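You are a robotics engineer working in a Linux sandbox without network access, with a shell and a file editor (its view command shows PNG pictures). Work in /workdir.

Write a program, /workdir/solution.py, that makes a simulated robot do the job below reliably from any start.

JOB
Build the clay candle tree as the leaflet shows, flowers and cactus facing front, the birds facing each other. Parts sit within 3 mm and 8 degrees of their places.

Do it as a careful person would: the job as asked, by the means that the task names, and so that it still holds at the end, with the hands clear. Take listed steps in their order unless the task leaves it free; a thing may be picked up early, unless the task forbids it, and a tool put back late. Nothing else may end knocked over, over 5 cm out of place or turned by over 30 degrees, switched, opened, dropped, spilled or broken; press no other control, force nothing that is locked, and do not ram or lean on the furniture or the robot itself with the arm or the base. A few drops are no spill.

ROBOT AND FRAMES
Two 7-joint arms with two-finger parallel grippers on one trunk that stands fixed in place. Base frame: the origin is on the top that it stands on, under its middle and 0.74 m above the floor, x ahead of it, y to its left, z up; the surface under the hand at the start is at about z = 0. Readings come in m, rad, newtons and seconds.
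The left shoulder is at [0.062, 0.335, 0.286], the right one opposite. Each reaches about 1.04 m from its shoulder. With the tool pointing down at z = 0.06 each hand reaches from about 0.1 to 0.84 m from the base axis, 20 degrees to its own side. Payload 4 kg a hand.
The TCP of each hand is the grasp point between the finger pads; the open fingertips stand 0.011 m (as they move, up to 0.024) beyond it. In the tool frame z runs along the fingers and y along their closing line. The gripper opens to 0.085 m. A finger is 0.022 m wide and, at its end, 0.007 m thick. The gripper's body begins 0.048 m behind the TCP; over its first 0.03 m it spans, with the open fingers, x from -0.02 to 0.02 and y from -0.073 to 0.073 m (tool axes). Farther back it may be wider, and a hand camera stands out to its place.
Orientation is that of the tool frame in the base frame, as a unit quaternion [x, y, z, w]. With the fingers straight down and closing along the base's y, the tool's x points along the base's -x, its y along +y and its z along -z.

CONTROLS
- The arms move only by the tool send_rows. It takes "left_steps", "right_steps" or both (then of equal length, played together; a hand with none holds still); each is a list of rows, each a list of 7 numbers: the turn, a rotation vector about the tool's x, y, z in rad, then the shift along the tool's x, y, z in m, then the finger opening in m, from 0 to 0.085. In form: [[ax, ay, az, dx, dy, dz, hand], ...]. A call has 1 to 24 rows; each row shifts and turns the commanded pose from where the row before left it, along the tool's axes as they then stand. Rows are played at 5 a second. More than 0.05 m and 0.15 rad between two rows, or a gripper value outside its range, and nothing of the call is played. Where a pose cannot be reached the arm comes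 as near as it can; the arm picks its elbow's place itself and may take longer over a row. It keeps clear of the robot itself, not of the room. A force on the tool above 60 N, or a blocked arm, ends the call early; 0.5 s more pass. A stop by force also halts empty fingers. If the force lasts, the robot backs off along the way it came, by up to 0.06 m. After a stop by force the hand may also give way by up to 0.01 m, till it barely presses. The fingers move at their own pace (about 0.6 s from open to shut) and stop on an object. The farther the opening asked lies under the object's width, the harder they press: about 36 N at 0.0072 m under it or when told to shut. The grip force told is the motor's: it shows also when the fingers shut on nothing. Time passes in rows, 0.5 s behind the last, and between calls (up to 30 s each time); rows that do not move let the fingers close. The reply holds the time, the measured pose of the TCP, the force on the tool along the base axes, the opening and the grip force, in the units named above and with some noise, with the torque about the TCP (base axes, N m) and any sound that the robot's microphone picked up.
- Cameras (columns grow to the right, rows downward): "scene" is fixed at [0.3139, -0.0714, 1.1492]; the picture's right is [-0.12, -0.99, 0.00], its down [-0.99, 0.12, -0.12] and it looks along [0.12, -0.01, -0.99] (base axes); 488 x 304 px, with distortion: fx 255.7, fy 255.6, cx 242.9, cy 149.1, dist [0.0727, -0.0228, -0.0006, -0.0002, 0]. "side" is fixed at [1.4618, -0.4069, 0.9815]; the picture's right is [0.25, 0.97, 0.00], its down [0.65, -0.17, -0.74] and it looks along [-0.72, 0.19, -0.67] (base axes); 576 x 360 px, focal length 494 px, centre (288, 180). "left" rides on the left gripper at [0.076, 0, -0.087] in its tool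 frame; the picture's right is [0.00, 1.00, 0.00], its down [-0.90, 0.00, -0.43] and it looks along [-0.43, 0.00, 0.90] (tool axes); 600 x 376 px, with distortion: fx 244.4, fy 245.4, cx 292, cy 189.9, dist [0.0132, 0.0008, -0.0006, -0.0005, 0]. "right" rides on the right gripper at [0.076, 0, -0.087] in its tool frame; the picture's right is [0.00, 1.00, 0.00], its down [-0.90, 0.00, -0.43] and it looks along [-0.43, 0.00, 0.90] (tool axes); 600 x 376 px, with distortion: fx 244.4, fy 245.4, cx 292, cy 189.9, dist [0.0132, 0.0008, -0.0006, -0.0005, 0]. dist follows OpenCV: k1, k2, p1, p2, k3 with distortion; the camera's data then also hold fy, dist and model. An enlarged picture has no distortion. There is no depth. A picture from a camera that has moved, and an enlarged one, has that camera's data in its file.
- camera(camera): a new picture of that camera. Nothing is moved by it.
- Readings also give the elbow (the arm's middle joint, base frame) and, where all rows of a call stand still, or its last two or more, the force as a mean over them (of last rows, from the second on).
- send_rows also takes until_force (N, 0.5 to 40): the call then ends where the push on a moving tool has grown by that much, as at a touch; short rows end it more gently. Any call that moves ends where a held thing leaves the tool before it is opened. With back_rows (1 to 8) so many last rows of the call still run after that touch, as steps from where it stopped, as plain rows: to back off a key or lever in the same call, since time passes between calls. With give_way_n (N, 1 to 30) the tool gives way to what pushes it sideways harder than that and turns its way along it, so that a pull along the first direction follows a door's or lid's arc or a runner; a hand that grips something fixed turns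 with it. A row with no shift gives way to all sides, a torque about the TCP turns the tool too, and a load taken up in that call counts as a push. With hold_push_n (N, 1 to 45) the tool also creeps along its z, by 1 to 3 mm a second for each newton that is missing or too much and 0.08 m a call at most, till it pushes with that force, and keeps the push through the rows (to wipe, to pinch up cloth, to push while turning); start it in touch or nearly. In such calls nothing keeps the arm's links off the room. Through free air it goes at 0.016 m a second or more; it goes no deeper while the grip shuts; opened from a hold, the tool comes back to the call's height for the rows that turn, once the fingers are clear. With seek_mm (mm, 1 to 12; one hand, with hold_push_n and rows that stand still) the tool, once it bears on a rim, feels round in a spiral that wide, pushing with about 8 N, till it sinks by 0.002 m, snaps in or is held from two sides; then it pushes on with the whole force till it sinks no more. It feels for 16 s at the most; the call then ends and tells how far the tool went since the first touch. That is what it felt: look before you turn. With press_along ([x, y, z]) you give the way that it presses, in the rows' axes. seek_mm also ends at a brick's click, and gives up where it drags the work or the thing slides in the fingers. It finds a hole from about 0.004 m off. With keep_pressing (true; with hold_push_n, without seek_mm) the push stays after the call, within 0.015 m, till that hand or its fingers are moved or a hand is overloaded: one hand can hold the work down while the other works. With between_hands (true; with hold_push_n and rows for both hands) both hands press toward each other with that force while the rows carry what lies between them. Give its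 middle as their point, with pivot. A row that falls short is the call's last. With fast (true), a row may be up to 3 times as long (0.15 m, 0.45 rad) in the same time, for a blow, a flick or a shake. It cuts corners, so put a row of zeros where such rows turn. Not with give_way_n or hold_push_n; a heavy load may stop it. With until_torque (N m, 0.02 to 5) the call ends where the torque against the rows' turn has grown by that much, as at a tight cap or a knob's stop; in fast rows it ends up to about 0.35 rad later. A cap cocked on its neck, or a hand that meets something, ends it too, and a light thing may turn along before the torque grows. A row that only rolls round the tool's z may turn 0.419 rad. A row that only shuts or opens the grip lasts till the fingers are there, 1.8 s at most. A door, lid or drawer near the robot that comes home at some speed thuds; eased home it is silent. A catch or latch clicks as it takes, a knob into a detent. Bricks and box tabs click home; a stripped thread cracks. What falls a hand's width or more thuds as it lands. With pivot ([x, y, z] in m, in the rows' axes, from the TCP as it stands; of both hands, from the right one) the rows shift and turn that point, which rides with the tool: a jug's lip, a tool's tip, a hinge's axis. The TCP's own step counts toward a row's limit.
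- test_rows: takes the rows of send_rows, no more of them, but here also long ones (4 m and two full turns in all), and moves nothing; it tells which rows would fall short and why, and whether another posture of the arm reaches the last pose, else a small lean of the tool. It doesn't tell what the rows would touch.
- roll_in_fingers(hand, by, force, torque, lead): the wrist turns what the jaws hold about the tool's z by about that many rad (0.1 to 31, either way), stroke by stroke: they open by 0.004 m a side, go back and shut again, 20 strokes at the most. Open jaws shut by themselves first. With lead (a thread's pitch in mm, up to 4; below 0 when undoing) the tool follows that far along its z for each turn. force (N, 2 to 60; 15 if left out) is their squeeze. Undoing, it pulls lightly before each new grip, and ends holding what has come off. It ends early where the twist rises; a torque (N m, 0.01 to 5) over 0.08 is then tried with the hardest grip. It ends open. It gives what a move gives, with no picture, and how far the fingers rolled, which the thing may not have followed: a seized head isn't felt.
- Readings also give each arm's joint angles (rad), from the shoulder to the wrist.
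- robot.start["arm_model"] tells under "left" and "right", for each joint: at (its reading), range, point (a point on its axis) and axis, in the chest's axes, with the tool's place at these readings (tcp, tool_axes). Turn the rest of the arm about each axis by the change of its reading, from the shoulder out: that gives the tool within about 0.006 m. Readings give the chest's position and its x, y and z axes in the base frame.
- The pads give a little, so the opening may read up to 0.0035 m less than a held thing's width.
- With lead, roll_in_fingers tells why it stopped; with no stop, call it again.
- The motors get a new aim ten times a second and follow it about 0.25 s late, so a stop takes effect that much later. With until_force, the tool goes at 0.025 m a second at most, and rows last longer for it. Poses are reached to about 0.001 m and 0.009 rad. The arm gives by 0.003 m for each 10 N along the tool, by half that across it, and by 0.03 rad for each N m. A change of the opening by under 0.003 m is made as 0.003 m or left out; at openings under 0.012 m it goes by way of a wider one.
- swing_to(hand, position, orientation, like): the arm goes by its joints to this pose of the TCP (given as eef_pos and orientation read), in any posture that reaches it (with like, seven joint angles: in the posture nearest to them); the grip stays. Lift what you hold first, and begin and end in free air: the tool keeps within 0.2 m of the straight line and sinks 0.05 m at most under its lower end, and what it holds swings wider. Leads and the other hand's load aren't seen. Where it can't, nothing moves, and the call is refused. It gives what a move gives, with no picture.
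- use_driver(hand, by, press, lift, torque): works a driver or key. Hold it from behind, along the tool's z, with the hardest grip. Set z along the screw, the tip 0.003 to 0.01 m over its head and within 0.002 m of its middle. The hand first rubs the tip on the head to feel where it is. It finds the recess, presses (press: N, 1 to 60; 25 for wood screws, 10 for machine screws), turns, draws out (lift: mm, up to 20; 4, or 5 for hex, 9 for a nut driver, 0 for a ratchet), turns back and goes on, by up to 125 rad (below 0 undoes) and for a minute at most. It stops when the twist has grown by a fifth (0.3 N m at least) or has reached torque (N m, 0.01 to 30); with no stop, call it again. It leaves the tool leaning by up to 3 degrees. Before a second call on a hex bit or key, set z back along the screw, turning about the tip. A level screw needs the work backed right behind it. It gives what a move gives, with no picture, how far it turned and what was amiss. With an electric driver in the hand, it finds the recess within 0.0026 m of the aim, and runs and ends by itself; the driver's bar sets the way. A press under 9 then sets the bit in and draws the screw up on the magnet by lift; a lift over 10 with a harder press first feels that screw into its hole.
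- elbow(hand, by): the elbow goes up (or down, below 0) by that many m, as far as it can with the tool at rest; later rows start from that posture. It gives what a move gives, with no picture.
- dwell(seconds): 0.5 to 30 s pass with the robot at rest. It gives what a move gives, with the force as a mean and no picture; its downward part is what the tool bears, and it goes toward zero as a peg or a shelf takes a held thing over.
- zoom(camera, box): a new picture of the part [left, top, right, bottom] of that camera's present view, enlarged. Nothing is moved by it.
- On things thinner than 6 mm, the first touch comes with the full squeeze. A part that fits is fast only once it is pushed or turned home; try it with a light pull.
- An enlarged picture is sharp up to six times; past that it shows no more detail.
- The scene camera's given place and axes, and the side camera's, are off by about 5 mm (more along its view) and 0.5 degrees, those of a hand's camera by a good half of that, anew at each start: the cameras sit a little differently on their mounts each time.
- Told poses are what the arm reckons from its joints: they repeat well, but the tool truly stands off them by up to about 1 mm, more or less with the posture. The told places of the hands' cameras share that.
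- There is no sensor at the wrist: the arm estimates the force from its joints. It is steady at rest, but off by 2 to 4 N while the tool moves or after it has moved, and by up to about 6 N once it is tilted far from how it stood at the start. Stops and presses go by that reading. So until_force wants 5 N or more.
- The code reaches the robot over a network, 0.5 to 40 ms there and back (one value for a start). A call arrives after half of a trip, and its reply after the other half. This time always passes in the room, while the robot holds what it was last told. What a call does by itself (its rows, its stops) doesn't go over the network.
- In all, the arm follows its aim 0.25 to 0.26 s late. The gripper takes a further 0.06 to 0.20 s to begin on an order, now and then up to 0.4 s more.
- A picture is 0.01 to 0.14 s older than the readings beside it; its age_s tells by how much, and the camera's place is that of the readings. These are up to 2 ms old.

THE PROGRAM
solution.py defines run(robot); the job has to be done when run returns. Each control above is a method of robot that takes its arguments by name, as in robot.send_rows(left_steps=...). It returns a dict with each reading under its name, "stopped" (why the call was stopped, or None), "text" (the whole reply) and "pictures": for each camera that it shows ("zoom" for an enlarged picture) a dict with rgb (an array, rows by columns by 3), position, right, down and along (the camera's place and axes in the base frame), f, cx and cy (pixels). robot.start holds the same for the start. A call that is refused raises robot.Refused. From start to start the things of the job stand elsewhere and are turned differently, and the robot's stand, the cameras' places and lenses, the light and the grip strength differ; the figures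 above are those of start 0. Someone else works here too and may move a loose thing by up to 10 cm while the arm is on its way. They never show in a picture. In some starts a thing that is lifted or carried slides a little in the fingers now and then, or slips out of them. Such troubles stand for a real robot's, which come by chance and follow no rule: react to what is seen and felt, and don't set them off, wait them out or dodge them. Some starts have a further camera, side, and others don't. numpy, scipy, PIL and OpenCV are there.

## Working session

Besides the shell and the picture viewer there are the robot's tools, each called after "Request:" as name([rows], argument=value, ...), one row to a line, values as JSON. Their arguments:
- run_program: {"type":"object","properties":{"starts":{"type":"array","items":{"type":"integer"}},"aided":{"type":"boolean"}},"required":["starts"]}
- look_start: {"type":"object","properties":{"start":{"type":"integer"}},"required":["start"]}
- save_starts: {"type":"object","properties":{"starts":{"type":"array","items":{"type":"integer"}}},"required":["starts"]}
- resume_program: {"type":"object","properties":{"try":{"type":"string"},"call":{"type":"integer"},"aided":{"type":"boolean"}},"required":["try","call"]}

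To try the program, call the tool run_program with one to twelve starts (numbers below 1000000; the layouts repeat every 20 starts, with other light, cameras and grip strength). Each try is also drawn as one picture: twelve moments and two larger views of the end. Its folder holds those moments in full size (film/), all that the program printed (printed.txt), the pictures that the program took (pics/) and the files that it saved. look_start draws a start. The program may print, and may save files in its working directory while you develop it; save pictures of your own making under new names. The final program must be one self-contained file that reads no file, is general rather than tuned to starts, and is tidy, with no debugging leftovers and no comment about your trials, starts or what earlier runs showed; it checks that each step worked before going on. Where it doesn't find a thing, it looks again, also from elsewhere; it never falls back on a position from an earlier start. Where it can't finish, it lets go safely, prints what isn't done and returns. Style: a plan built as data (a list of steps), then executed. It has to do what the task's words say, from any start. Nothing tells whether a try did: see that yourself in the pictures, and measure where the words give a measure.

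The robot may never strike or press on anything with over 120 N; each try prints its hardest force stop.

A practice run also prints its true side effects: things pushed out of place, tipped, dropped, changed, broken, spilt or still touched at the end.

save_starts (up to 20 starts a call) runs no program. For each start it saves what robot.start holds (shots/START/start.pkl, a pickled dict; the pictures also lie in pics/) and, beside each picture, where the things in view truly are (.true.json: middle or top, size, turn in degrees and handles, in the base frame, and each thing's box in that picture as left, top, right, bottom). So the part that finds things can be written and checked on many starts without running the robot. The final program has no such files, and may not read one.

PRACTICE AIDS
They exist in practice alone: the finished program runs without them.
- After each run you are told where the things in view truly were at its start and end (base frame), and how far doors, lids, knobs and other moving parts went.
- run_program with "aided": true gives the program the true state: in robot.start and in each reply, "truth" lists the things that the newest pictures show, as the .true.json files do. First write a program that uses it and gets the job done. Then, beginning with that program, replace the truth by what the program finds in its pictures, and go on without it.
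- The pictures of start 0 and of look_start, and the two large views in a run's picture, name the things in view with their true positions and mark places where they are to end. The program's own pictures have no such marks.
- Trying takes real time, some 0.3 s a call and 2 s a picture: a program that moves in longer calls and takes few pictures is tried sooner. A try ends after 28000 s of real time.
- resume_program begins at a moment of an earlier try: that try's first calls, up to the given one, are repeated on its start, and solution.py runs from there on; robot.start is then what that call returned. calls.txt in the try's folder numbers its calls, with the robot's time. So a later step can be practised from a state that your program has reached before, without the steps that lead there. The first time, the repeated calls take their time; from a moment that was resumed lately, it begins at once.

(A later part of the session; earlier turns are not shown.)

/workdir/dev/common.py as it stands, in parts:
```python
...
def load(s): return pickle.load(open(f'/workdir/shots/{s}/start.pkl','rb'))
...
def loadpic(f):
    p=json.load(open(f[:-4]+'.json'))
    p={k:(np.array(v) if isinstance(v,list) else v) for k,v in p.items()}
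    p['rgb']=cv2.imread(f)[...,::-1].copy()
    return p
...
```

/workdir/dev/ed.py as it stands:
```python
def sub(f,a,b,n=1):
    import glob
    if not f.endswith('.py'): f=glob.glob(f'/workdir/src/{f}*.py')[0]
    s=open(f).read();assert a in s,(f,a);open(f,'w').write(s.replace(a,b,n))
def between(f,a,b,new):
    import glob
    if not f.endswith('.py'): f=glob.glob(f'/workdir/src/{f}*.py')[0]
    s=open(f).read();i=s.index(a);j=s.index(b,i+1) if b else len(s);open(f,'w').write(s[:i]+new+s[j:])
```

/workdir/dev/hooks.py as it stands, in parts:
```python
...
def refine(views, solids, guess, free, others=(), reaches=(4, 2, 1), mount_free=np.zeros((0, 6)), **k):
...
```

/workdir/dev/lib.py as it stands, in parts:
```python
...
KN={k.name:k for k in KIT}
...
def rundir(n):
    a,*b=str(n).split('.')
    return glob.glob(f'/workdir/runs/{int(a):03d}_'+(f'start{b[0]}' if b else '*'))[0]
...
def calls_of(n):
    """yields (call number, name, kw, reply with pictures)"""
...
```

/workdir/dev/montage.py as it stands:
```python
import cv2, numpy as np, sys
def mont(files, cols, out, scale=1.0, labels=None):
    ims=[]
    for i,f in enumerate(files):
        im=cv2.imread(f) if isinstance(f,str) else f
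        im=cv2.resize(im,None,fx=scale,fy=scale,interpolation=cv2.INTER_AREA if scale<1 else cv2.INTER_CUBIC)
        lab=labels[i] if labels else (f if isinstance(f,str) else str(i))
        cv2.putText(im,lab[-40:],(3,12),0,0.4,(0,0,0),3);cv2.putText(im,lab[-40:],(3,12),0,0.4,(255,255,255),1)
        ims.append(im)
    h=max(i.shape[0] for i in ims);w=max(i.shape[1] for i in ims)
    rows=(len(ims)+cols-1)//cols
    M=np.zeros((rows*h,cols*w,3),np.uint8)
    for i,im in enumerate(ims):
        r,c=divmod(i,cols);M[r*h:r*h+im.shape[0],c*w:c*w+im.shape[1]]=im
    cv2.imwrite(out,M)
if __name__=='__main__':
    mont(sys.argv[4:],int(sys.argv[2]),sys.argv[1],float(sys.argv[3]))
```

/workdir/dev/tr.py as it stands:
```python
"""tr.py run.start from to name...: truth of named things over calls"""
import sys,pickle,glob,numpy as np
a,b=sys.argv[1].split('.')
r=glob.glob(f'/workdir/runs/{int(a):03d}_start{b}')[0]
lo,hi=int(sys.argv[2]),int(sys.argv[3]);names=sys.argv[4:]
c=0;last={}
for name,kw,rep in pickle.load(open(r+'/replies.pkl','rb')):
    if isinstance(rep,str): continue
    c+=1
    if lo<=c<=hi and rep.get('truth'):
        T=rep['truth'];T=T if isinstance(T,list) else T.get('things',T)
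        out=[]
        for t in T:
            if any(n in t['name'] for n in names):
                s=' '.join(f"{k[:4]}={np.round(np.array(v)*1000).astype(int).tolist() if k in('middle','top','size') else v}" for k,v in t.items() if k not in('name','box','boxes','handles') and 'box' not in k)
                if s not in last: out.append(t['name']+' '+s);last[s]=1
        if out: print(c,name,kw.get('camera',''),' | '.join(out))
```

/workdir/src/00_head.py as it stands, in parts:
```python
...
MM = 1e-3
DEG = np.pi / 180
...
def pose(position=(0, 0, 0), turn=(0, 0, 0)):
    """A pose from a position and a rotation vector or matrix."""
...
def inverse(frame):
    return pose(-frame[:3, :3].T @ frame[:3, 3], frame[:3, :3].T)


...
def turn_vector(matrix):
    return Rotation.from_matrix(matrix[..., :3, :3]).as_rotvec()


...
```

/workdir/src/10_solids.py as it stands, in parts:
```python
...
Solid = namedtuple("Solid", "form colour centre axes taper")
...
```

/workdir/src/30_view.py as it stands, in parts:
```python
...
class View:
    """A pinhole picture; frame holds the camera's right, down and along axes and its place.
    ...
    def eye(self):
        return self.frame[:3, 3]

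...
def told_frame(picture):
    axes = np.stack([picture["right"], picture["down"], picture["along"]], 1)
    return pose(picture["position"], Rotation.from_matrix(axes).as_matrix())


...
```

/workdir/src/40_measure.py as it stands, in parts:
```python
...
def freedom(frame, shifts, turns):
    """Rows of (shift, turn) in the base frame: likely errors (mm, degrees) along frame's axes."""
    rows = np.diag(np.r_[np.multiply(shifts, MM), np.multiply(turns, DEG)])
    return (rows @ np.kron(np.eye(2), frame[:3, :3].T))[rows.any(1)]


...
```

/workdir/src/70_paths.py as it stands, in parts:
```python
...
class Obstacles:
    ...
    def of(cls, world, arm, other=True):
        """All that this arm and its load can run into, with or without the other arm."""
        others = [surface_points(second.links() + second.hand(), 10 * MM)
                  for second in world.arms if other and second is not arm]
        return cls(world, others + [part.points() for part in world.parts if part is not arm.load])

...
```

View /tmp/m.png

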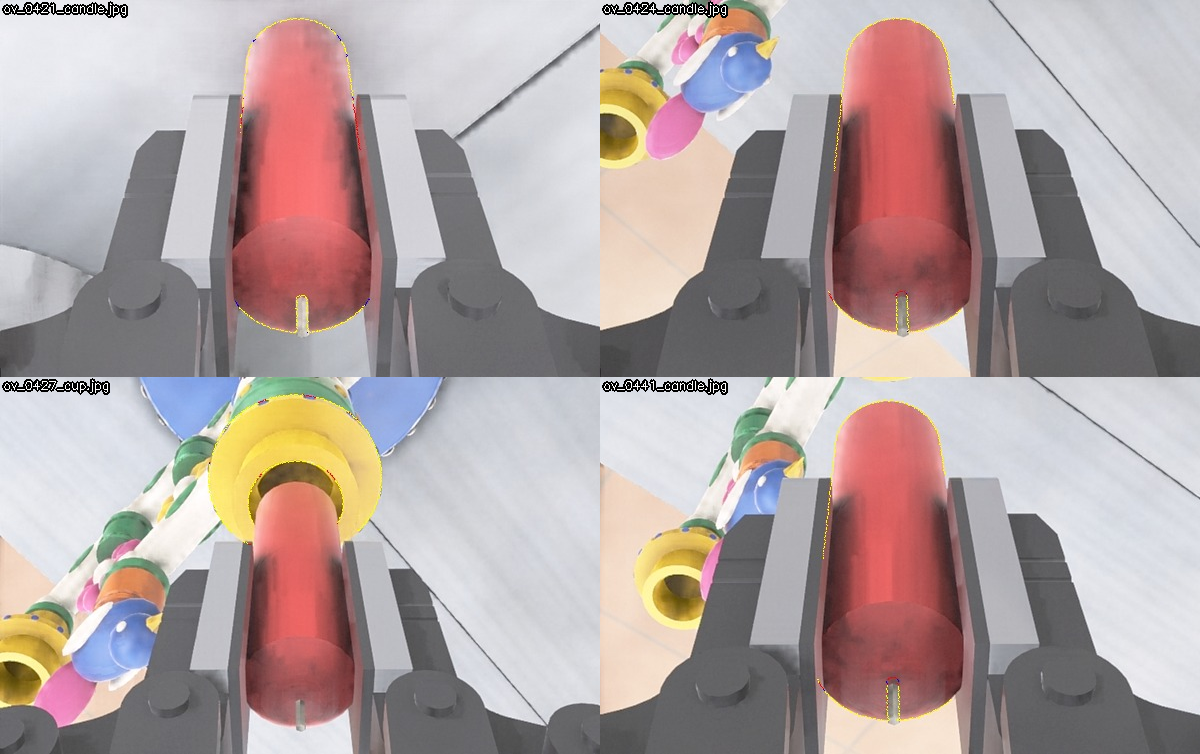

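```bash
cd /workdir/runs/011_start2; python3 ../../dev/montage.py /tmp/m.png 2 1 ov_0232_*.jpg ov_0236_*.jpg ov_0239_*.jpg ov_0242_long*.jpg; grep -E "^ 23[0-9]" log.txt | cut -c1-150; cd ../..; python3 dev/tr.py 11.2 228 237 "pink clay" | cut -c1-200; grep -h -E "in hand|CALIB" runs/011_start2/log.txt runs/011_start9/log.txt| cut -c1-100 | awk '{print $1,$3,$4,$5,$6,$7}' | paste - - 
```

```text
 230  371.4   swing l [1.03,1.15,0.,0.59,-0.,1.4,-0.64] off 0.02 [416.,-265.,95.]
 230  371.4   swing l [1.03,1.15,0.,0.59,-0.,1.4,-0.64] off 0.02 [416.,-265.,95.]
 230  371.4   grip l 0.033 -> 0.0328 drift [0.,0.,0.][0.,0.,0.]
 232  371.4   fit pink flower 1 agree 0.93 moved [0.6,0.4,-0.][-0.,-0.,8.1] sd [0.24,0.11,0.54] at [415.6,-265.4,-0.] yaw 165.6 lean 0.0
 233  373.0   straight l 0.3 err [0.,0.1,0.1] [-0.,-0.1,0.3] F [0.7,0.4,0.1] 
 234  376.3   straight l 68.7 err [-0.1,0.2,-0.7] [-0.,-0.1,0.] F [3.1,-1.1,0.3] {'until_force': 8}
 235  377.2   grip l 0 -> 0.0201 drift [0.2,-0.1,-0.9][0.,0.,0.]
 236  377.2   fit pink flower 1 agree 0.95 moved [-0.1,-2.4,-0.][-0.,0.,-0.] sd [0.07,0.04,0.] at [416.2,-263.1,-0.] yaw 165.6 lean 0.0
 237  378.7   straight l 68.4 err [-0.6,0.3,-0.3] [0.1,-0.,0.] F [1.3,-1.,-1.7] 
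 238  382.8   swing l [1.17,0.88,0.,0.83,-0.,1.43,0.29] off 0.04 [307.,-256.,199.]
 239  382.8   fit pink flower 1 agree 0.91 moved [0.8,1.7,0.4][0.1,-0.1,0.1] sd [0.1,0.32,0.46] at [307.8,-255.2,172.4] yaw 96.4 lean 0.1
 239  382.8   in hand [-0.,-2.2,27.] change [0.,-0.,0.][-0.,-0.,0.]
228 swing_to  pink clay flower cent=[0.416, -0.268, 0.025] size=[34, 20, 49] yaw=166.0 tilt=0 foot=[0.0, 0.049] | pink clay flower cent=[0.287, -0.055, 0.128] size=[34, 20, 49] yaw=96.0 tilt=0 foot=[0
235 send_rows  pink clay flower cent=[0.417, -0.265, 0.025] size=[34, 20, 49] yaw=166.0 tilt=1 foot=[0.0, 0.049]
237 send_rows  pink clay flower cent=[0.416, -0.265, 0.093] size=[34, 20, 49] yaw=166.0 tilt=1 foot=[0.068, 0.117]
22 CALIBRATED left [-0.5,3.,0.5][-0.1,-0.,0.]  	35 CALIBRATED right [-1.9,-1.4,1.2][-0.1,-0.1,0.]  
55 in hand [8.7,0.7,29.] change [-0.,0.,0.][0.,-0.,0.]	80 in hand [5.2,-0.2,41.1] change [-0.,0.,0.][-0.,-0.,-0.]
104 in hand [5.9,-1.1,41.] change [-0.,0.,-0.][-0.,0.,-0.]	141 in hand [-9.5,-1.4,29.6] change [0.,-0.,-0.][0.,0.,-0.]
150 in hand [-9.5,-1.4,29.6] change [-0.,0.,0.][-0.,0.,-0.]	173 in hand [5.4,-0.5,27.9] change [-2.4,1.4,-0.4][0.1,-0.1,-0.5]
194 in hand [3.2,-0.6,28.3] change [-0.,0.,0.][0.,0.,-0.]	217 in hand [-2.7,-1.,28.4] change [-0.,0.,-0.][-0.,-0.,-0.]
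239 in hand [-0.,-2.2,27.] change [0.,-0.,0.][-0.,-0.,0.]	248 in hand [-0.,-2.2,27.] change [-0.,0.,-0.][-0.,0.,0.]
257 in hand [-0.,-2.2,27.] change [-0.,0.,-0.][0.,0.,0.]	25 CALIBRATED left [1.3,1.4,3.6][-0.3,0.,-0.4]  
41 CALIBRATED right [-1.5,2.8,5.4][0.1,-0.1,0.2]  	54 in hand [8.7,-0.5,28.2] change [0.,0.,-0.][-0.,-0.,0.]
77 in hand [6.9,1.1,41.5] change [-0.,0.,-0.][-0.,-0.,-0.]	87 in hand [6.9,1.1,41.5] change [0.,0.,0.][0.,0.,-0.]
113 in hand [5.7,-1.2,41.4] change [0.,-0.,-0.][-0.,-0.,0.]	137 in hand [-9.7,0.8,29.7] change [0.,0.,0.][-0.,0.,0.]
159 in hand [3.1,-0.4,28.3] change [0.,0.,-0.][0.,-0.,0.]	180 in hand [3.2,-0.7,28.5] change [0.,0.,0.][0.,-0.,-0.]
200 in hand [0.4,-0.8,26.9] change [-0.,0.,-0.][-0.,-0.,-0.]	220 in hand [0.4,0.,26.1] change [0.,0.,0.][-0.,0.,-0.]
243 in hand [15.5,-0.4,41.] change [-0.,-0.,0.][-0.,-0.,-0.]	273 in hand [-0.1,-0.6,28.3] change [-0.,0.,-0.][0.,0.,0.]
294 in hand [0.1,-0.8,26.2] change [-0.,-0.,0.][0.,-0.,-0.]	314 in hand [3.8,-0.3,28.6] change [-0.1,-0.7,-0.8][1.1,0.9,-6.7]
339 in hand [5.9,1.1,29.4] change [0.,0.,0.][0.,-0.,0.]	361 in hand [7.8,-0.2,49.5] change [0.,0.,-0.][-0.,0.,-0.]
383 in hand [-0.6,0.6,48.8] change [0.,-0.,0.][0.,-0.,-0.]	402 in hand [-0.6,0.9,49.2] change [0.,-0.,0.][0.,0.,0.]
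424 in hand [1.9,0.7,50.2] change [1.9,-0.9,2.1][0.1,1.7,-0.5]	433 in hand [1.9,0.7,50.2] change [0.,0.,0.][0.,0.,0.]
441 in hand [1.9,0.7,50.2] change [0.,0.,0.][0.,-0.,-0.]	
```

View /tmp/m.png

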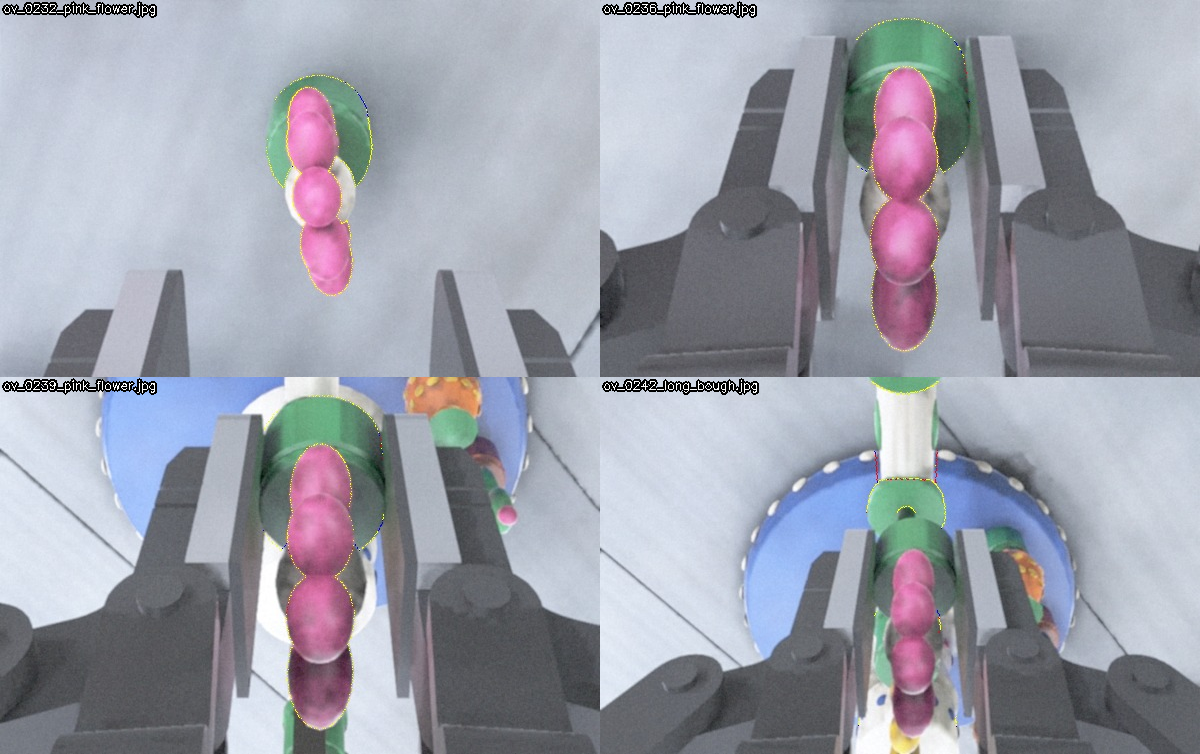

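```bash
cd /workdir; cat dev/t8.py; cat dev/common.py; python3 - <<'E'
import pickle
r=pickle.load(open('/workdir/runs/011_start2/replies.pkl','rb'))
for n,k,rep in r[60:70]:
    if rep.get('truth'): print(rep['truth'][:2]); print([t['name'] for t in rep['truth']]); break
E
```

```text
import lib
from lib import *
hooks();from lib import refine,_ST,_d
me=pose(np.array([-1.4,2.2,5.5])*MM,np.array([.1,-.1,.3])*DEG)
for c,b,cam,z,pic in replay(9):
    _ST['n']=c;a=b.arms[1];a.mount_error=me
    if c<48: continue
    v=b.view_of(cam,pic()) if z else b.wide(cam,pic())
    if c==50:
        p=refine([v],CACTUS.solids,pose((.281,-.054,0),UP*14*DEG),standing_play(4,10)).pose
        refine([v],CACTUS.solids,p,freedom(p,(3,3,3),(5,5,5)))
    if c==55:
        p=refine([v],CACTUS.solids,p,on_table(1.5,8),(),(3,1.5,.8)).pose
        ih=inverse(a.tool)@p;print(ih[:3,3]*1000)
    if c>=55:
        f=refine([v],CACTUS.solids,a.tool@ih,freedom(a.tool,(3,.7,3),(.5,5,2)),(),(6,3,1.5,1))
        print('   in tool',(inverse(a.tool)@f.pose)[:3,3].round(4)*1000)
import numpy as np, cv2, pickle, json, glob
def load(s): return pickle.load(open(f'/workdir/shots/{s}/start.pkl','rb'))
def truth(s):
    d={}
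    for f in glob.glob(f'/workdir/shots/{s}/pics/*.true.json'):
        for t in json.load(open(f))['things']:
            d[(t['name'],tuple(t['centre']))]=t
    return list(d.values())
def proj(p,X):
    X=np.asarray(X,float)-np.asarray(p['position'])
    x=X@np.asarray(p['right']);y=X@np.asarray(p['down']);z=X@np.asarray(p['along'])
    x=x/z;y=y/z
    if 'dist' in p:
        k1,k2,p1,p2,k3=p['dist'];r2=x*x+y*y
        g=1+k1*r2+k2*r2*r2+k3*r2**3
        x,y=x*g+2*p1*x*y+p2*(r2+2*x*x),y*g+p1*(r2+2*y*y)+2*p2*x*y
    return np.stack([p['f']*x+p['cx'],p.get('fy',p['f'])*y+p['cy']],-1)
def loadpic(f):
    p=json.load(open(f[:-4]+'.json'))
    p={k:(np.array(v) if isinstance(v,list) else v) for k,v in p.items()}
    p['rgb']=cv2.imread(f)[...,::-1].copy()
    return p
def rect(p,o,a,b,ar,br,res,step):
    A=np.arange(ar[0],ar[1],res);B=np.arange(br[1],br[0],-res)
    X=np.array(o)+A[None,:,None]*np.array(a)/1000+B[:,None,None]*np.array(b)/1000
    uv=proj(p,X).astype(np.float32)
    im=cv2.remap(np.ascontiguousarray(p['rgb'][...,::-1]),uv[...,0]-.5,uv[...,1]-.5,cv2.INTER_CUBIC)
    o=im.copy()
    for v in range(int(np.ceil(ar[0]/step))*step,int(ar[1]),step):
        x=int((v-ar[0])/res);cv2.line(o,(x,0),(x,len(B)),(0,0,255) if v==0 else (255,255,0),1)
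        if v%(2*step)==0: cv2.putText(im,str(v),(x+1,len(B)-3),0,0.35,(0,0,255),1);cv2.putText(o,str(v),(x+1,len(B)-3),0,0.35,(0,0,255),1)
    for v in range(int(np.ceil(br[0]/step))*step,int(br[1]),step):
        y=int((br[1]-v)/res);cv2.line(o,(0,y),(len(A),y),(0,0,255) if v==0 else (255,255,0),1)
        if v%(2*step)==0: cv2.putText(im,str(v),(1,y-1),0,0.35,(0,0,255),1);cv2.putText(o,str(v),(1,y-1),0,0.35,(0,0,255),1)
    return cv2.addWeighted(im,0.6,o,0.4,0)
[{'name': 'clay tree foot', 'centre': [0.299, -0.157, 0.103], 'size': [0.166, 0.166, 0.205], 'yaw': -83.0, 'tilt': 0, 'foot_top_z': [0.0, 0.205]}, {'name': 'long bough', 'centre': [0.459, -0.088, 0.028], 'size': [0.326, 0.038, 0.057], 'yaw': 138.0, 'tilt': 0, 'foot_top_z': [0.0, 0.057]}]
['clay tree foot', 'long bough', 'tall bead', 'short bough', 'short bead', 'clay cactus', 'clay pineapple', 'clay pineapple', 'yellow clay flower', 'yellow clay flower', 'pink clay flower', 'pink clay flower', 'clay bird', 'clay bird', 'candle cup', 'candle cup']
```

```bash
cd /workdir/dev; cat >> lib.py <<'E'
def fits_of(n):
    """the fits of a run with their views rebuilt; and the tool poses per call"""
    files={};reps={}
    for c,name,kw,rep in calls_of(n):
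        if isinstance(rep,str): continue
        reps[c]=(name,kw,rep)
        if 'file' in rep: files[c]=rep['file']
    def mk(v):
        frame,focal,centre,size,grey,robot,call=v
        rgb=View.of(loadpic(files[call])).rgb
        return View(frame,focal,centre,size,rgb,grey,[Solid(*s) for s in robot])
    out=[]
    for c,name,views,solids,guess,free,others,reaches,p,agree in pickle.load(open(rundir(n)+'/fits.pkl','rb')):
        out.append(dict(c=c,name=name,views=(lambda views=views:[mk(v) for v in views]),solids=[Solid(*s) for s in solids],guess=guess,free=free,others=[Solid(*s) for s in others],reaches=reaches,pose=p,agree=agree))
    return out,reps
def tool_of(reps,c,side):
    while side+'_eef_pos' not in reps[c][2]: c-=1
    r=reps[c][2];return pose(r[side+'_eef_pos'],Rotation.from_quat(r[side+'_orientation']).as_matrix())
def f1(x,d=1): return np.array2string(np.round(np.asarray(x,float),d)+0,separator=',',suppress_small=True,max_line_width=300).replace(' ','')
E
cat > t10.py <<'E'
from lib import *
import sys
for n in sys.argv[1:]:
    F,R=fits_of(n);ref=None
    for f in F:
        side=R[f['c']][1].get('camera')
        if side not in('left','right') or f['name'] not in KN: continue
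        tool=tool_of(R,f['c'],side);k=KN[f['name']]
        def loose(g):
            fr=np.r_[freedom(tool,(4,1.5,4),(0.5,6,0)),freedom(g,(0,0,0),(0,0,4*bool(k.symmetry)))]
            return inverse(tool)@refine(f['views'](),k.solids,g,fr,f['others'],(6,3,1.5,1)).pose
        def df(a,b): return f1((b[:3,3]-a[:3,3])/MM)+f1(turn_vector(b@inverse(a))/DEG)
        if f['reaches']==(3,1.5,0.8):
            ref=inverse(tool)@f['pose'];l0=loose(f['pose'])
        elif f['reaches']==(6,3,1.5,1) and ref is not None:
            l1=loose(tool@ref)
            print(n,f['c'],f"{f['name']:13s}",'ref bias',df(ref,l0),' top',df(ref,l1),' diff',df(l0,l1));ref=None
E
export OMP_NUM_THREADS=1 OPENBLAS_NUM_THREADS=1; (python3 t10.py 11.9 > /tmp/a.txt & python3 t10.py 11.2 11.0 11.1 >/tmp/b.txt; wait; cat /tmp/a.txt /tmp/b.txt)
```

```text
11.9 54 cactus        ref bias [-0.2,0.2,0.3][-0.2,-0.5,0.1]  top [-0.4,-0.2,0.6][-0.1,-0.3,0.2]  diff [-0.2,-0.4,0.3][0.1,0.1,0.]
11.9 77 pineapple     ref bias [-1.5,0.,1.8][0.,-0.2,0.]  top [-1.3,-0.9,1.6][0.1,-0.4,0.]  diff [0.2,-0.9,-0.2][0.1,-0.3,0.]
11.9 113 pineapple     ref bias [-0.3,0.3,0.1][-0.9,-0.6,0.]  top [-0.8,0.7,0.7][-1.,-0.2,0.]  diff [-0.5,0.3,0.6][-0.1,0.4,0.]
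11.9 137 long bough    ref bias [-0.1,0.1,0.5][-0.1,0.1,0.]  top [1.1,-0.2,1.4][0.1,-0.1,-0.1]  diff [1.3,-0.3,0.9][0.2,-0.2,0.]
11.9 159 yellow flower ref bias [-0.5,0.1,0.6][-0.2,0.2,0.]  top [-0.1,-0.4,0.1][-0.1,-0.3,-0.1]  diff [0.4,-0.6,-0.5][0.1,-0.4,0.]
11.9 180 yellow flower ref bias [-1.2,-0.5,1.4][0.8,0.1,0.5]  top [-0.2,1.3,0.1][0.7,-0.4,0.3]  diff [1.,1.9,-1.3][-0.1,-0.5,-0.2]
11.9 200 pink flower   ref bias [-0.8,0.6,1.1][-0.8,0.3,-0.6]  top [-0.6,1.5,0.6][-0.4,-0.2,-0.2]  diff [0.2,1.,-0.4][0.4,-0.5,0.4]
11.9 220 pink flower   ref bias [-0.7,0.1,0.9][-0.1,0.3,-0.1]  top [-0.5,-1.,1.5][-0.5,0.3,-0.2]  diff [0.2,-1.1,0.5][-0.5,0.,-0.1]
11.9 243 tall bead     ref bias [0.,0.,0.][0.,0.1,0.]  top [0.5,-0.8,-0.6][-0.4,-0.4,-0.7]  diff [0.5,-0.8,-0.6][-0.4,-0.4,-0.7]
11.9 273 short bough   ref bias [-0.1,-0.1,0.3][0.1,-0.3,0.1]  top [-0.7,0.4,-0.4][-0.1,0.4,-0.2]  diff [-0.6,0.5,-0.7][-0.1,0.7,-0.2]
11.9 294 short bead    ref bias [-0.2,0.,0.2][-0.1,-0.3,-0.3]  top [-0.5,0.1,1.][-0.2,-0.3,1.6]  diff [-0.3,0.1,0.9][-0.2,-0.1,1.9]
11.9 314 bird          ref bias [-0.1,0.,0.2][0.1,0.2,-0.1]  top [0.1,-1.,0.9][0.8,0.8,6.8]  diff [0.1,-1.,0.7][0.8,0.6,6.9]
11.9 339 bird          ref bias [-0.2,-0.3,0.6][0.6,0.5,-0.3]  top [1.4,-0.7,-0.6][0.6,0.3,0.]  diff [1.7,-0.4,-1.2][-0.1,-0.2,0.2]
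11.9 361 cup           ref bias [-0.3,-0.1,0.5][0.2,0.,0.]  top [-0.9,-0.6,0.2][-0.1,0.,0.]  diff [-0.5,-0.5,-0.4][-0.3,0.,0.]
11.9 383 cup           ref bias [0.2,-0.1,-0.6][0.2,-0.3,0.]  top [0.1,0.2,-1.2][0.3,-0.3,0.]  diff [-0.1,0.2,-0.6][0.1,0.,0.]
11.9 402 cup           ref bias [0.3,0.1,-0.7][-0.1,-0.3,0.]  top [-0.6,0.1,-0.3][0.,-0.3,0.]  diff [-0.9,0.,0.3][0.1,0.,0.]
11.9 424 candle        ref bias [1.5,0.,-4.2][0.,-3.2,0.]  top [1.8,1.,-1.9][0.1,-1.7,0.]  diff [0.3,1.,2.3][0.1,1.6,0.]
11.2 55 cactus        ref bias [-0.8,0.3,1.1][-0.5,-0.1,0.1]  top [0.3,-0.1,0.3][-0.6,-0.3,0.1]  diff [1.,-0.4,-0.8][-0.1,-0.2,0.]
11.2 80 pineapple     ref bias [0.1,-0.1,-0.2][0.1,-0.2,0.]  top [0.6,-0.1,-0.1][0.,-0.1,0.]  diff [0.5,0.,0.1][-0.1,0.1,0.]
11.2 104 pineapple     ref bias [-0.3,0.2,-0.1][-0.4,-0.7,0.]  top [-0.5,0.,0.4][-0.4,-0.5,0.]  diff [-0.3,-0.2,0.5][-0.1,0.2,0.]
11.2 141 long bough    ref bias [-0.2,0.,0.7][0.,0.1,0.]  top [-0.5,1.5,0.6][0.,0.,0.]  diff [-0.3,1.4,-0.1][0.1,-0.1,0.]
11.2 173 yellow flower ref bias [-0.6,0.,1.1][0.,0.5,-0.1]  top [2.5,1.6,-0.1][-0.4,-0.2,0.4]  diff [3.1,1.6,-1.2][-0.4,-0.7,0.5]
11.2 194 yellow flower ref bias [-0.5,-0.4,0.6][0.6,0.3,0.4]  top [-0.6,0.7,-0.2][0.4,-0.3,0.5]  diff [-0.1,1.,-0.7][-0.2,-0.6,0.1]
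11.2 217 pink flower   ref bias [-0.4,-0.3,0.5][0.4,0.2,0.3]  top [-0.9,0.8,0.6][0.3,0.1,0.2]  diff [-0.6,1.,0.][0.,-0.1,-0.1]
11.2 239 pink flower   ref bias [-0.5,0.4,0.7][-0.5,0.2,-0.6]  top [-1.,2.,-0.3][-0.5,-0.1,-0.5]  diff [-0.5,1.7,-1.][0.,-0.4,0.1]
11.0 53 cactus        ref bias [-0.6,0.2,0.9][-0.2,-0.4,0.1]  top [0.,1.4,0.7][-0.2,-0.5,-0.2]  diff [0.6,1.2,-0.1][0.1,-0.1,-0.3]
11.0 92 pineapple     ref bias [-0.5,-0.2,0.2][0.5,-0.8,0.]  top [0.8,-0.1,-0.6][0.5,-0.8,0.]  diff [1.3,0.1,-0.8][0.,0.,0.]
11.0 116 pineapple     ref bias [0.5,-0.7,-0.9][1.5,-0.8,0.]  top [0.3,-1.4,-1.4][3.3,-0.6,0.]  diff [-0.1,-0.6,-0.5][1.9,0.3,0.]
11.1 49 cactus        ref bias [0.2,0.3,-0.4][-0.2,-0.8,0.6]  top [2.,0.,-1.5][-0.7,-0.8,0.2]  diff [1.8,-0.3,-1.1][-0.5,0.,-0.4]
11.1 71 pineapple     ref bias [0.2,-0.4,-0.5][1.,-0.9,0.]  top [0.,-1.2,0.2][0.9,-0.6,0.]  diff [-0.2,-0.8,0.7][-0.1,0.3,0.]
```

```bash
cd /workdir/dev; cat > t11.py <<'E'
from lib import *
F,R=fits_of('11.2')
m0={}
for c in list(range(168,180))+list(range(230,246)):
    name,kw,rep=R[c]
    if 'file' in rep:
        s=kw['camera'];p=loadpic(rep['file']);m=inverse(tool_of(R,c,s))@told_frame(p)
        m0.setdefault(s,m)
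        print(c,name,s,'left_eef_pos' in rep,rep.get('t'),p.get('age_s'),f1((m[:3,3]-m0[s][:3,3])/MM,2),f1(turn_vector(m@inverse(m0[s]))/DEG,2),kw.get('box'))
    else: print(c,name,rep['t'],rep['left_eef_pos'],rep['left_grip_width'],rep['right_eef_pos'],rep['right_grip_width'])
print(R[236][2]['text'])
E
python3 t11.py
```

```text
168 send_rows 275.1 [0.082, -0.033, 0.0281] 0.0332 [0.3908, -0.3286, 0.4344] 0.0512
169 send_rows 276.2 [0.082, -0.0329, 0.0283] 0.0201 [0.3908, -0.3286, 0.4344] 0.0512
170 zoom left False None 0.128 [0.,0.,0.] [0.,0.,0.] [194.18, 195.89, 386.43, 316.36]
171 send_rows 277.7 [0.0821, -0.033, 0.0984] 0.0201 [0.3908, -0.3286, 0.4343] 0.0512
172 swing_to 283.8 [0.2935, -0.0974, 0.1932] 0.0201 [0.3908, -0.3286, 0.4344] 0.0512
173 zoom left False None 0.115 [2.7,1.15,-0.51] [-0.19,0.12,0.01] [190.02, 195.5, 382.33, 316.02]
174 zoom left False None 0.128 [2.71,1.15,-0.41] [-0.18,0.14,0.02] [6.07, 0.0, 575.01, 356.54]
175 send_rows 285.8 [0.2921, -0.0993, 0.1417] 0.0201 [0.3908, -0.3286, 0.4344] 0.0512
176 zoom left False None 0.113 [2.54,1.01,-0.33] [-0.25,0.05,0.12] [143.5, 129.49, 434.19, 311.65]
177 send_rows 286.9 [0.2925, -0.0996, 0.1401] 0.0201 [0.3908, -0.3286, 0.4344] 0.0512
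178 send_rows 288.7 [0.2924, -0.0997, 0.1324] 0.0201 [0.3908, -0.3286, 0.4344] 0.0512
179 send_rows 289.6 [0.2921, -0.0993, 0.1255] 0.0201 [0.3908, -0.3286, 0.4344] 0.0512
230 swing_to 371.4 [0.4158, -0.2654, 0.0952] 0.0328 [-0.0513, -0.1803, 0.4779] 0.0328
231 camera left False None 0.123 [0.,0.34,-0.47] [-0.03,-0.05,0.1] None
232 zoom left False None 0.129 [0.07,0.53,0.23] [0.09,-0.09,0.11] [214.97, 143.91, 364.97, 237.91]
233 send_rows 373.0 [0.4156, -0.2654, 0.0955] 0.0328 [-0.0513, -0.1802, 0.4779] 0.0328
234 send_rows 376.3 [0.4155, -0.2653, 0.0261] 0.0328 [-0.0513, -0.1802, 0.4779] 0.0328
235 send_rows 377.2 [0.4157, -0.2652, 0.027] 0.0201 [-0.0512, -0.1802, 0.4779] 0.0328
236 zoom left False None 0.125 [-0.12,-0.11,0.11] [-0.02,-0.08,-0.07] [199.63, 199.59, 381.15, 313.35]
237 send_rows 378.7 [0.415, -0.2652, 0.0951] 0.0201 [-0.0512, -0.1802, 0.4779] 0.0328
238 swing_to 382.8 [0.3074, -0.256, 0.199] 0.0201 [-0.0513, -0.1802, 0.4779] 0.0328
239 zoom left False None 0.108 [-0.87,1.49,0.07] [-0.06,-0.21,-0.07] [194.8, 199.48, 376.32, 313.23]
240 zoom left False None 0.098 [-0.92,1.08,-0.23] [-0.06,-0.18,-0.11] [51.68, 78.75, 526.02, 376.0]
241 send_rows 384.6 [0.3078, -0.2555, 0.1477] 0.0201 [-0.0512, -0.1802, 0.4779] 0.0328
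242 zoom left False None 0.106 [-1.09,1.57,-0.08] [-0.08,-0.16,-0.01] [147.89, 140.68, 423.24, 313.23]
243 send_rows 385.7 [0.3083, -0.2555, 0.1463] 0.0201 [-0.0513, -0.1802, 0.4779] 0.0328
244 send_rows 387.5 [0.3083, -0.2558, 0.1393] 0.0201 [-0.0513, -0.1802, 0.4779] 0.0328
245 send_rows 388.6 [0.3087, -0.2556, 0.1393] 0.0201 [-0.0512, -0.1802, 0.4779] 0.0328
3.31 times; it has an f, cx and cy of its own
```

```bash
cd /workdir/dev; cat > t11.py <<'E'
from lib import *
import json
from scipy.optimize import least_squares
for n in ('11.2','11.9','11.0'):
  F,R=fits_of(n)
  for s in('left','right'):
    T=[];C=[];cs=[]
    for c,(name,kw,rep) in R.items():
        if 'file' in rep and kw['camera']==s:
            p=json.load(open(rep['file'][:-4]+'.json'));T.append(tool_of(R,c,s));C.append(told_frame(p));cs.append(c)
    T=np.array(T);C=np.array(C)
    M=np.array([inverse(t)@c for t,c in zip(T,C)])
    print(n,s,len(T),'mount mean',f1(M[:,:3,3].mean(0)/MM),'sd',f1(M[:,:3,3].std(0)/MM,2))
    A=np.concatenate([np.c_[t[:3,:3],np.eye(3)] for t in T]);b=(C[:,:3,3]-T[:,:3,3]).ravel()
    x=np.linalg.lstsq(A,b,rcond=None)[0];print('   H2 m',f1(x[:3]/MM),'delta',f1(x[3:]/MM),'res',f1((A@x-b).reshape(-1,3).std(0)/MM,2))
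    w=turn_vector(M[:,:3,:3]@M[0,:3,:3].T)
    A=np.concatenate([np.c_[np.eye(3),t[:3,:3].T] for t in T]);x=np.linalg.lstsq(A,w.ravel(),rcond=None)[0]
    print('   rot sd',f1(w.std(0)/DEG,2),'base rot',f1(x[3:]/DEG,2),'res',f1((A@x-w.ravel()).reshape(-1,3).std(0)/DEG,2))
E
python3 t11.py
```

```text
11.2 left 49 mount mean [75.9,-0.3,-85.6] sd [1.37,0.68,0.45]
   H2 m [76.3,0.,-86.5] delta [-0.5,1.5,-1.] res [0.22,0.22,0.19]
   rot sd [0.1,0.08,0.06] base rot [0.11,-0.04,0.07] res [0.03,0.04,0.06]
11.2 right 53 mount mean [76.1,-0.1,-86.7] sd [1.3,0.61,0.39]
   H2 m [76.3,0.1,-86.7] delta [-0.1,1.4,-0.3] res [0.25,0.23,0.21]
   rot sd [0.07,0.08,0.07] base rot [0.07,-0.02,0.03] res [0.05,0.05,0.08]
11.9 left 55 mount mean [77.2,0.,-85.9] sd [0.78,0.75,0.25]
   H2 m [76.4,0.,-86.9] delta [-1.2,-0.3,-1.1] res [0.28,0.25,0.23]
   rot sd [0.07,0.05,0.07] base rot [-0.01,-0.04,0.04] res [0.06,0.04,0.07]
11.9 right 107 mount mean [76.1,0.,-86.4] sd [0.58,0.86,0.25]
   H2 m [76.4,0.,-86.6] delta [-1.,0.,-0.1] res [0.21,0.25,0.23]
   rot sd [0.07,0.06,0.06] base rot [-0.03,-0.05,0.] res [0.06,0.05,0.05]
11.0 left 20 mount mean [76.4,-0.7,-85.5] sd [1.02,1.09,0.28]
   H2 m [76.4,0.,-86.8] delta [-1.2,-1.2,-1.1] res [0.22,0.13,0.29]
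   rot sd [0.03,0.05,0.04] base rot [0.,-0.06,-0.09] res [0.03,0.03,0.04]
11.0 right 42 mount mean [75.9,0.8,-86.2] sd [0.67,0.9,0.3]
   H2 m [76.3,0.,-87.1] delta [-1.2,-0.9,-0.8] res [0.16,0.25,0.25]
   rot sd [0.05,0.05,0.05] base rot [0.04,0.01,-0.04] res [0.04,0.04,0.05]
```

```bash
cd /workdir/dev; python3 - <<'E'
from ed import *
sub('t10.py',"tool=tool_of(R,f['c'],side);k=KN[f['name']]","""k=KN[f['name']]
        if f['reaches'] not in((3,1.5,0.8),(6,3,1.5,1)): continue
        fr=f['views']()[0].frame;M0.setdefault((n,side),inverse(tool_of(R,f['c'],side))@fr);tool=fr@inverse(M0[n,side])""")
sub('t10.py',"import sys","import sys\nM0={}")
E
export OMP_NUM_THREADS=1 OPENBLAS_NUM_THREADS=1; (python3 t10.py 11.9 > /tmp/a.txt & python3 t10.py 11.2 11.0 11.1 >/tmp/b.txt; wait; cat /tmp/a.txt /tmp/b.txt | sed 's/ref bias.*top/top/')
```

```text
11.9 54 cactus        top [-0.2,0.1,0.4][0.,-0.7,0.2]  diff [0.,-0.1,0.1][0.2,-0.2,0.1]
11.9 77 pineapple     top [-1.6,-0.1,1.9][0.1,-0.4,0.]  diff [-0.1,-0.1,0.1][0.1,-0.3,0.]
11.9 113 pineapple     top [-0.5,0.3,0.6][-0.9,-0.2,0.]  diff [-0.2,-0.1,0.5][0.,0.4,0.]
11.9 137 long bough    top [-0.1,0.1,0.4][0.,0.,0.]  diff [0.,0.1,0.][0.1,-0.1,0.]
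11.9 159 yellow flower top [-0.2,0.1,0.][-0.1,-0.2,0.]  diff [0.2,0.,-0.6][0.,-0.4,0.]
11.9 180 yellow flower top [-0.6,-0.4,0.3][0.6,-0.5,0.3]  diff [0.6,0.2,-1.1][-0.2,-0.6,-0.2]
11.9 200 pink flower   top [-0.5,0.3,0.3][-0.4,-0.3,-0.3]  diff [0.4,-0.3,-0.7][0.4,-0.5,0.3]
11.9 220 pink flower   top [-0.9,0.3,1.2][-0.4,0.2,-0.3]  diff [-0.2,0.3,0.2][-0.4,-0.1,-0.2]
11.9 243 tall bead     top [-0.1,-0.1,0.][0.2,-0.3,0.]  diff [-0.1,-0.1,0.][0.,-0.2,-0.2]
11.9 273 short bough   top [0.2,0.1,-0.1][0.,0.3,-0.1]  diff [0.3,0.2,-0.5][-0.1,0.6,-0.2]
11.9 294 short bead    top [-0.3,0.1,1.4][-0.1,-0.3,1.6]  diff [-0.2,0.1,1.3][-0.1,0.,1.9]
11.9 314 bird          top [-0.2,0.3,0.4][0.9,0.8,6.9]  diff [0.,0.3,0.1][0.8,0.7,7.]
11.9 339 bird          top [0.1,-0.4,-0.1][0.6,0.3,0.1]  diff [0.3,0.1,-0.6][-0.2,-0.2,0.5]
11.9 361 cup           top [-0.3,0.,0.5][-0.1,0.1,0.]  diff [0.,0.1,0.][-0.2,0.1,0.]
11.9 383 cup           top [0.3,-0.1,-0.7][0.2,-0.3,0.]  diff [0.,0.,0.][0.1,0.,0.]
11.9 402 cup           top [0.1,0.,-0.6][0.,-0.4,0.]  diff [-0.1,-0.1,0.1][0.1,-0.1,0.]
11.9 424 candle        top [0.7,-0.1,-2.1][0.,-1.6,0.]  diff [-0.7,-0.1,2.][0.1,1.6,0.]
11.2 55 cactus        top [-0.1,0.4,0.3][-0.6,-0.2,0.2]  diff [0.7,0.1,-0.8][-0.1,-0.1,0.1]
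11.2 80 pineapple     top [0.,0.,0.2][0.,0.2,0.]  diff [-0.2,0.1,0.5][-0.1,0.5,0.]
11.2 104 pineapple     top [-0.7,0.2,0.5][-0.4,-0.6,0.]  diff [-0.4,0.,0.6][0.,0.2,0.]
11.2 141 long bough    top [-0.1,0.1,0.7][0.,-0.1,-0.1]  diff [0.,0.1,0.][0.1,-0.2,-0.1]
11.2 173 yellow flower top [-0.6,0.1,0.4][-0.2,-0.3,0.4]  diff [0.1,0.1,-0.9][-0.2,-0.9,0.5]
11.2 194 yellow flower top [-0.5,-0.2,0.2][0.3,-0.2,0.4]  diff [-0.1,0.1,-0.3][-0.3,-0.4,0.1]
11.2 217 pink flower   top [-0.4,-0.2,0.6][0.4,0.1,0.]  diff [0.,0.,0.][0.,-0.1,-0.2]
11.2 239 pink flower   top [0.1,0.3,-0.2][-0.4,0.,-0.3]  diff [0.5,-0.1,-0.9][0.1,-0.3,0.3]
11.0 53 cactus        top [-0.7,0.2,1.1][-0.1,-0.5,0.]  diff [-0.1,0.,0.2][0.1,0.,0.]
11.0 92 pineapple     top [-0.4,-0.3,-0.1][0.5,-0.9,0.]  diff [0.1,0.,-0.3][0.,-0.1,0.]
11.0 116 pineapple     top [0.5,-1.6,-0.9][3.3,-0.6,0.]  diff [0.1,-0.9,-0.1][1.8,0.2,0.]
11.1 49 cactus        top [0.4,0.3,-0.7][-0.3,-1.1,0.4]  diff [0.2,0.,-0.3][-0.1,-0.3,-0.2]
11.1 71 pineapple     top [-0.3,-0.4,0.1][0.9,-0.6,0.]  diff [-0.4,0.,0.5][-0.1,0.1,0.]
```

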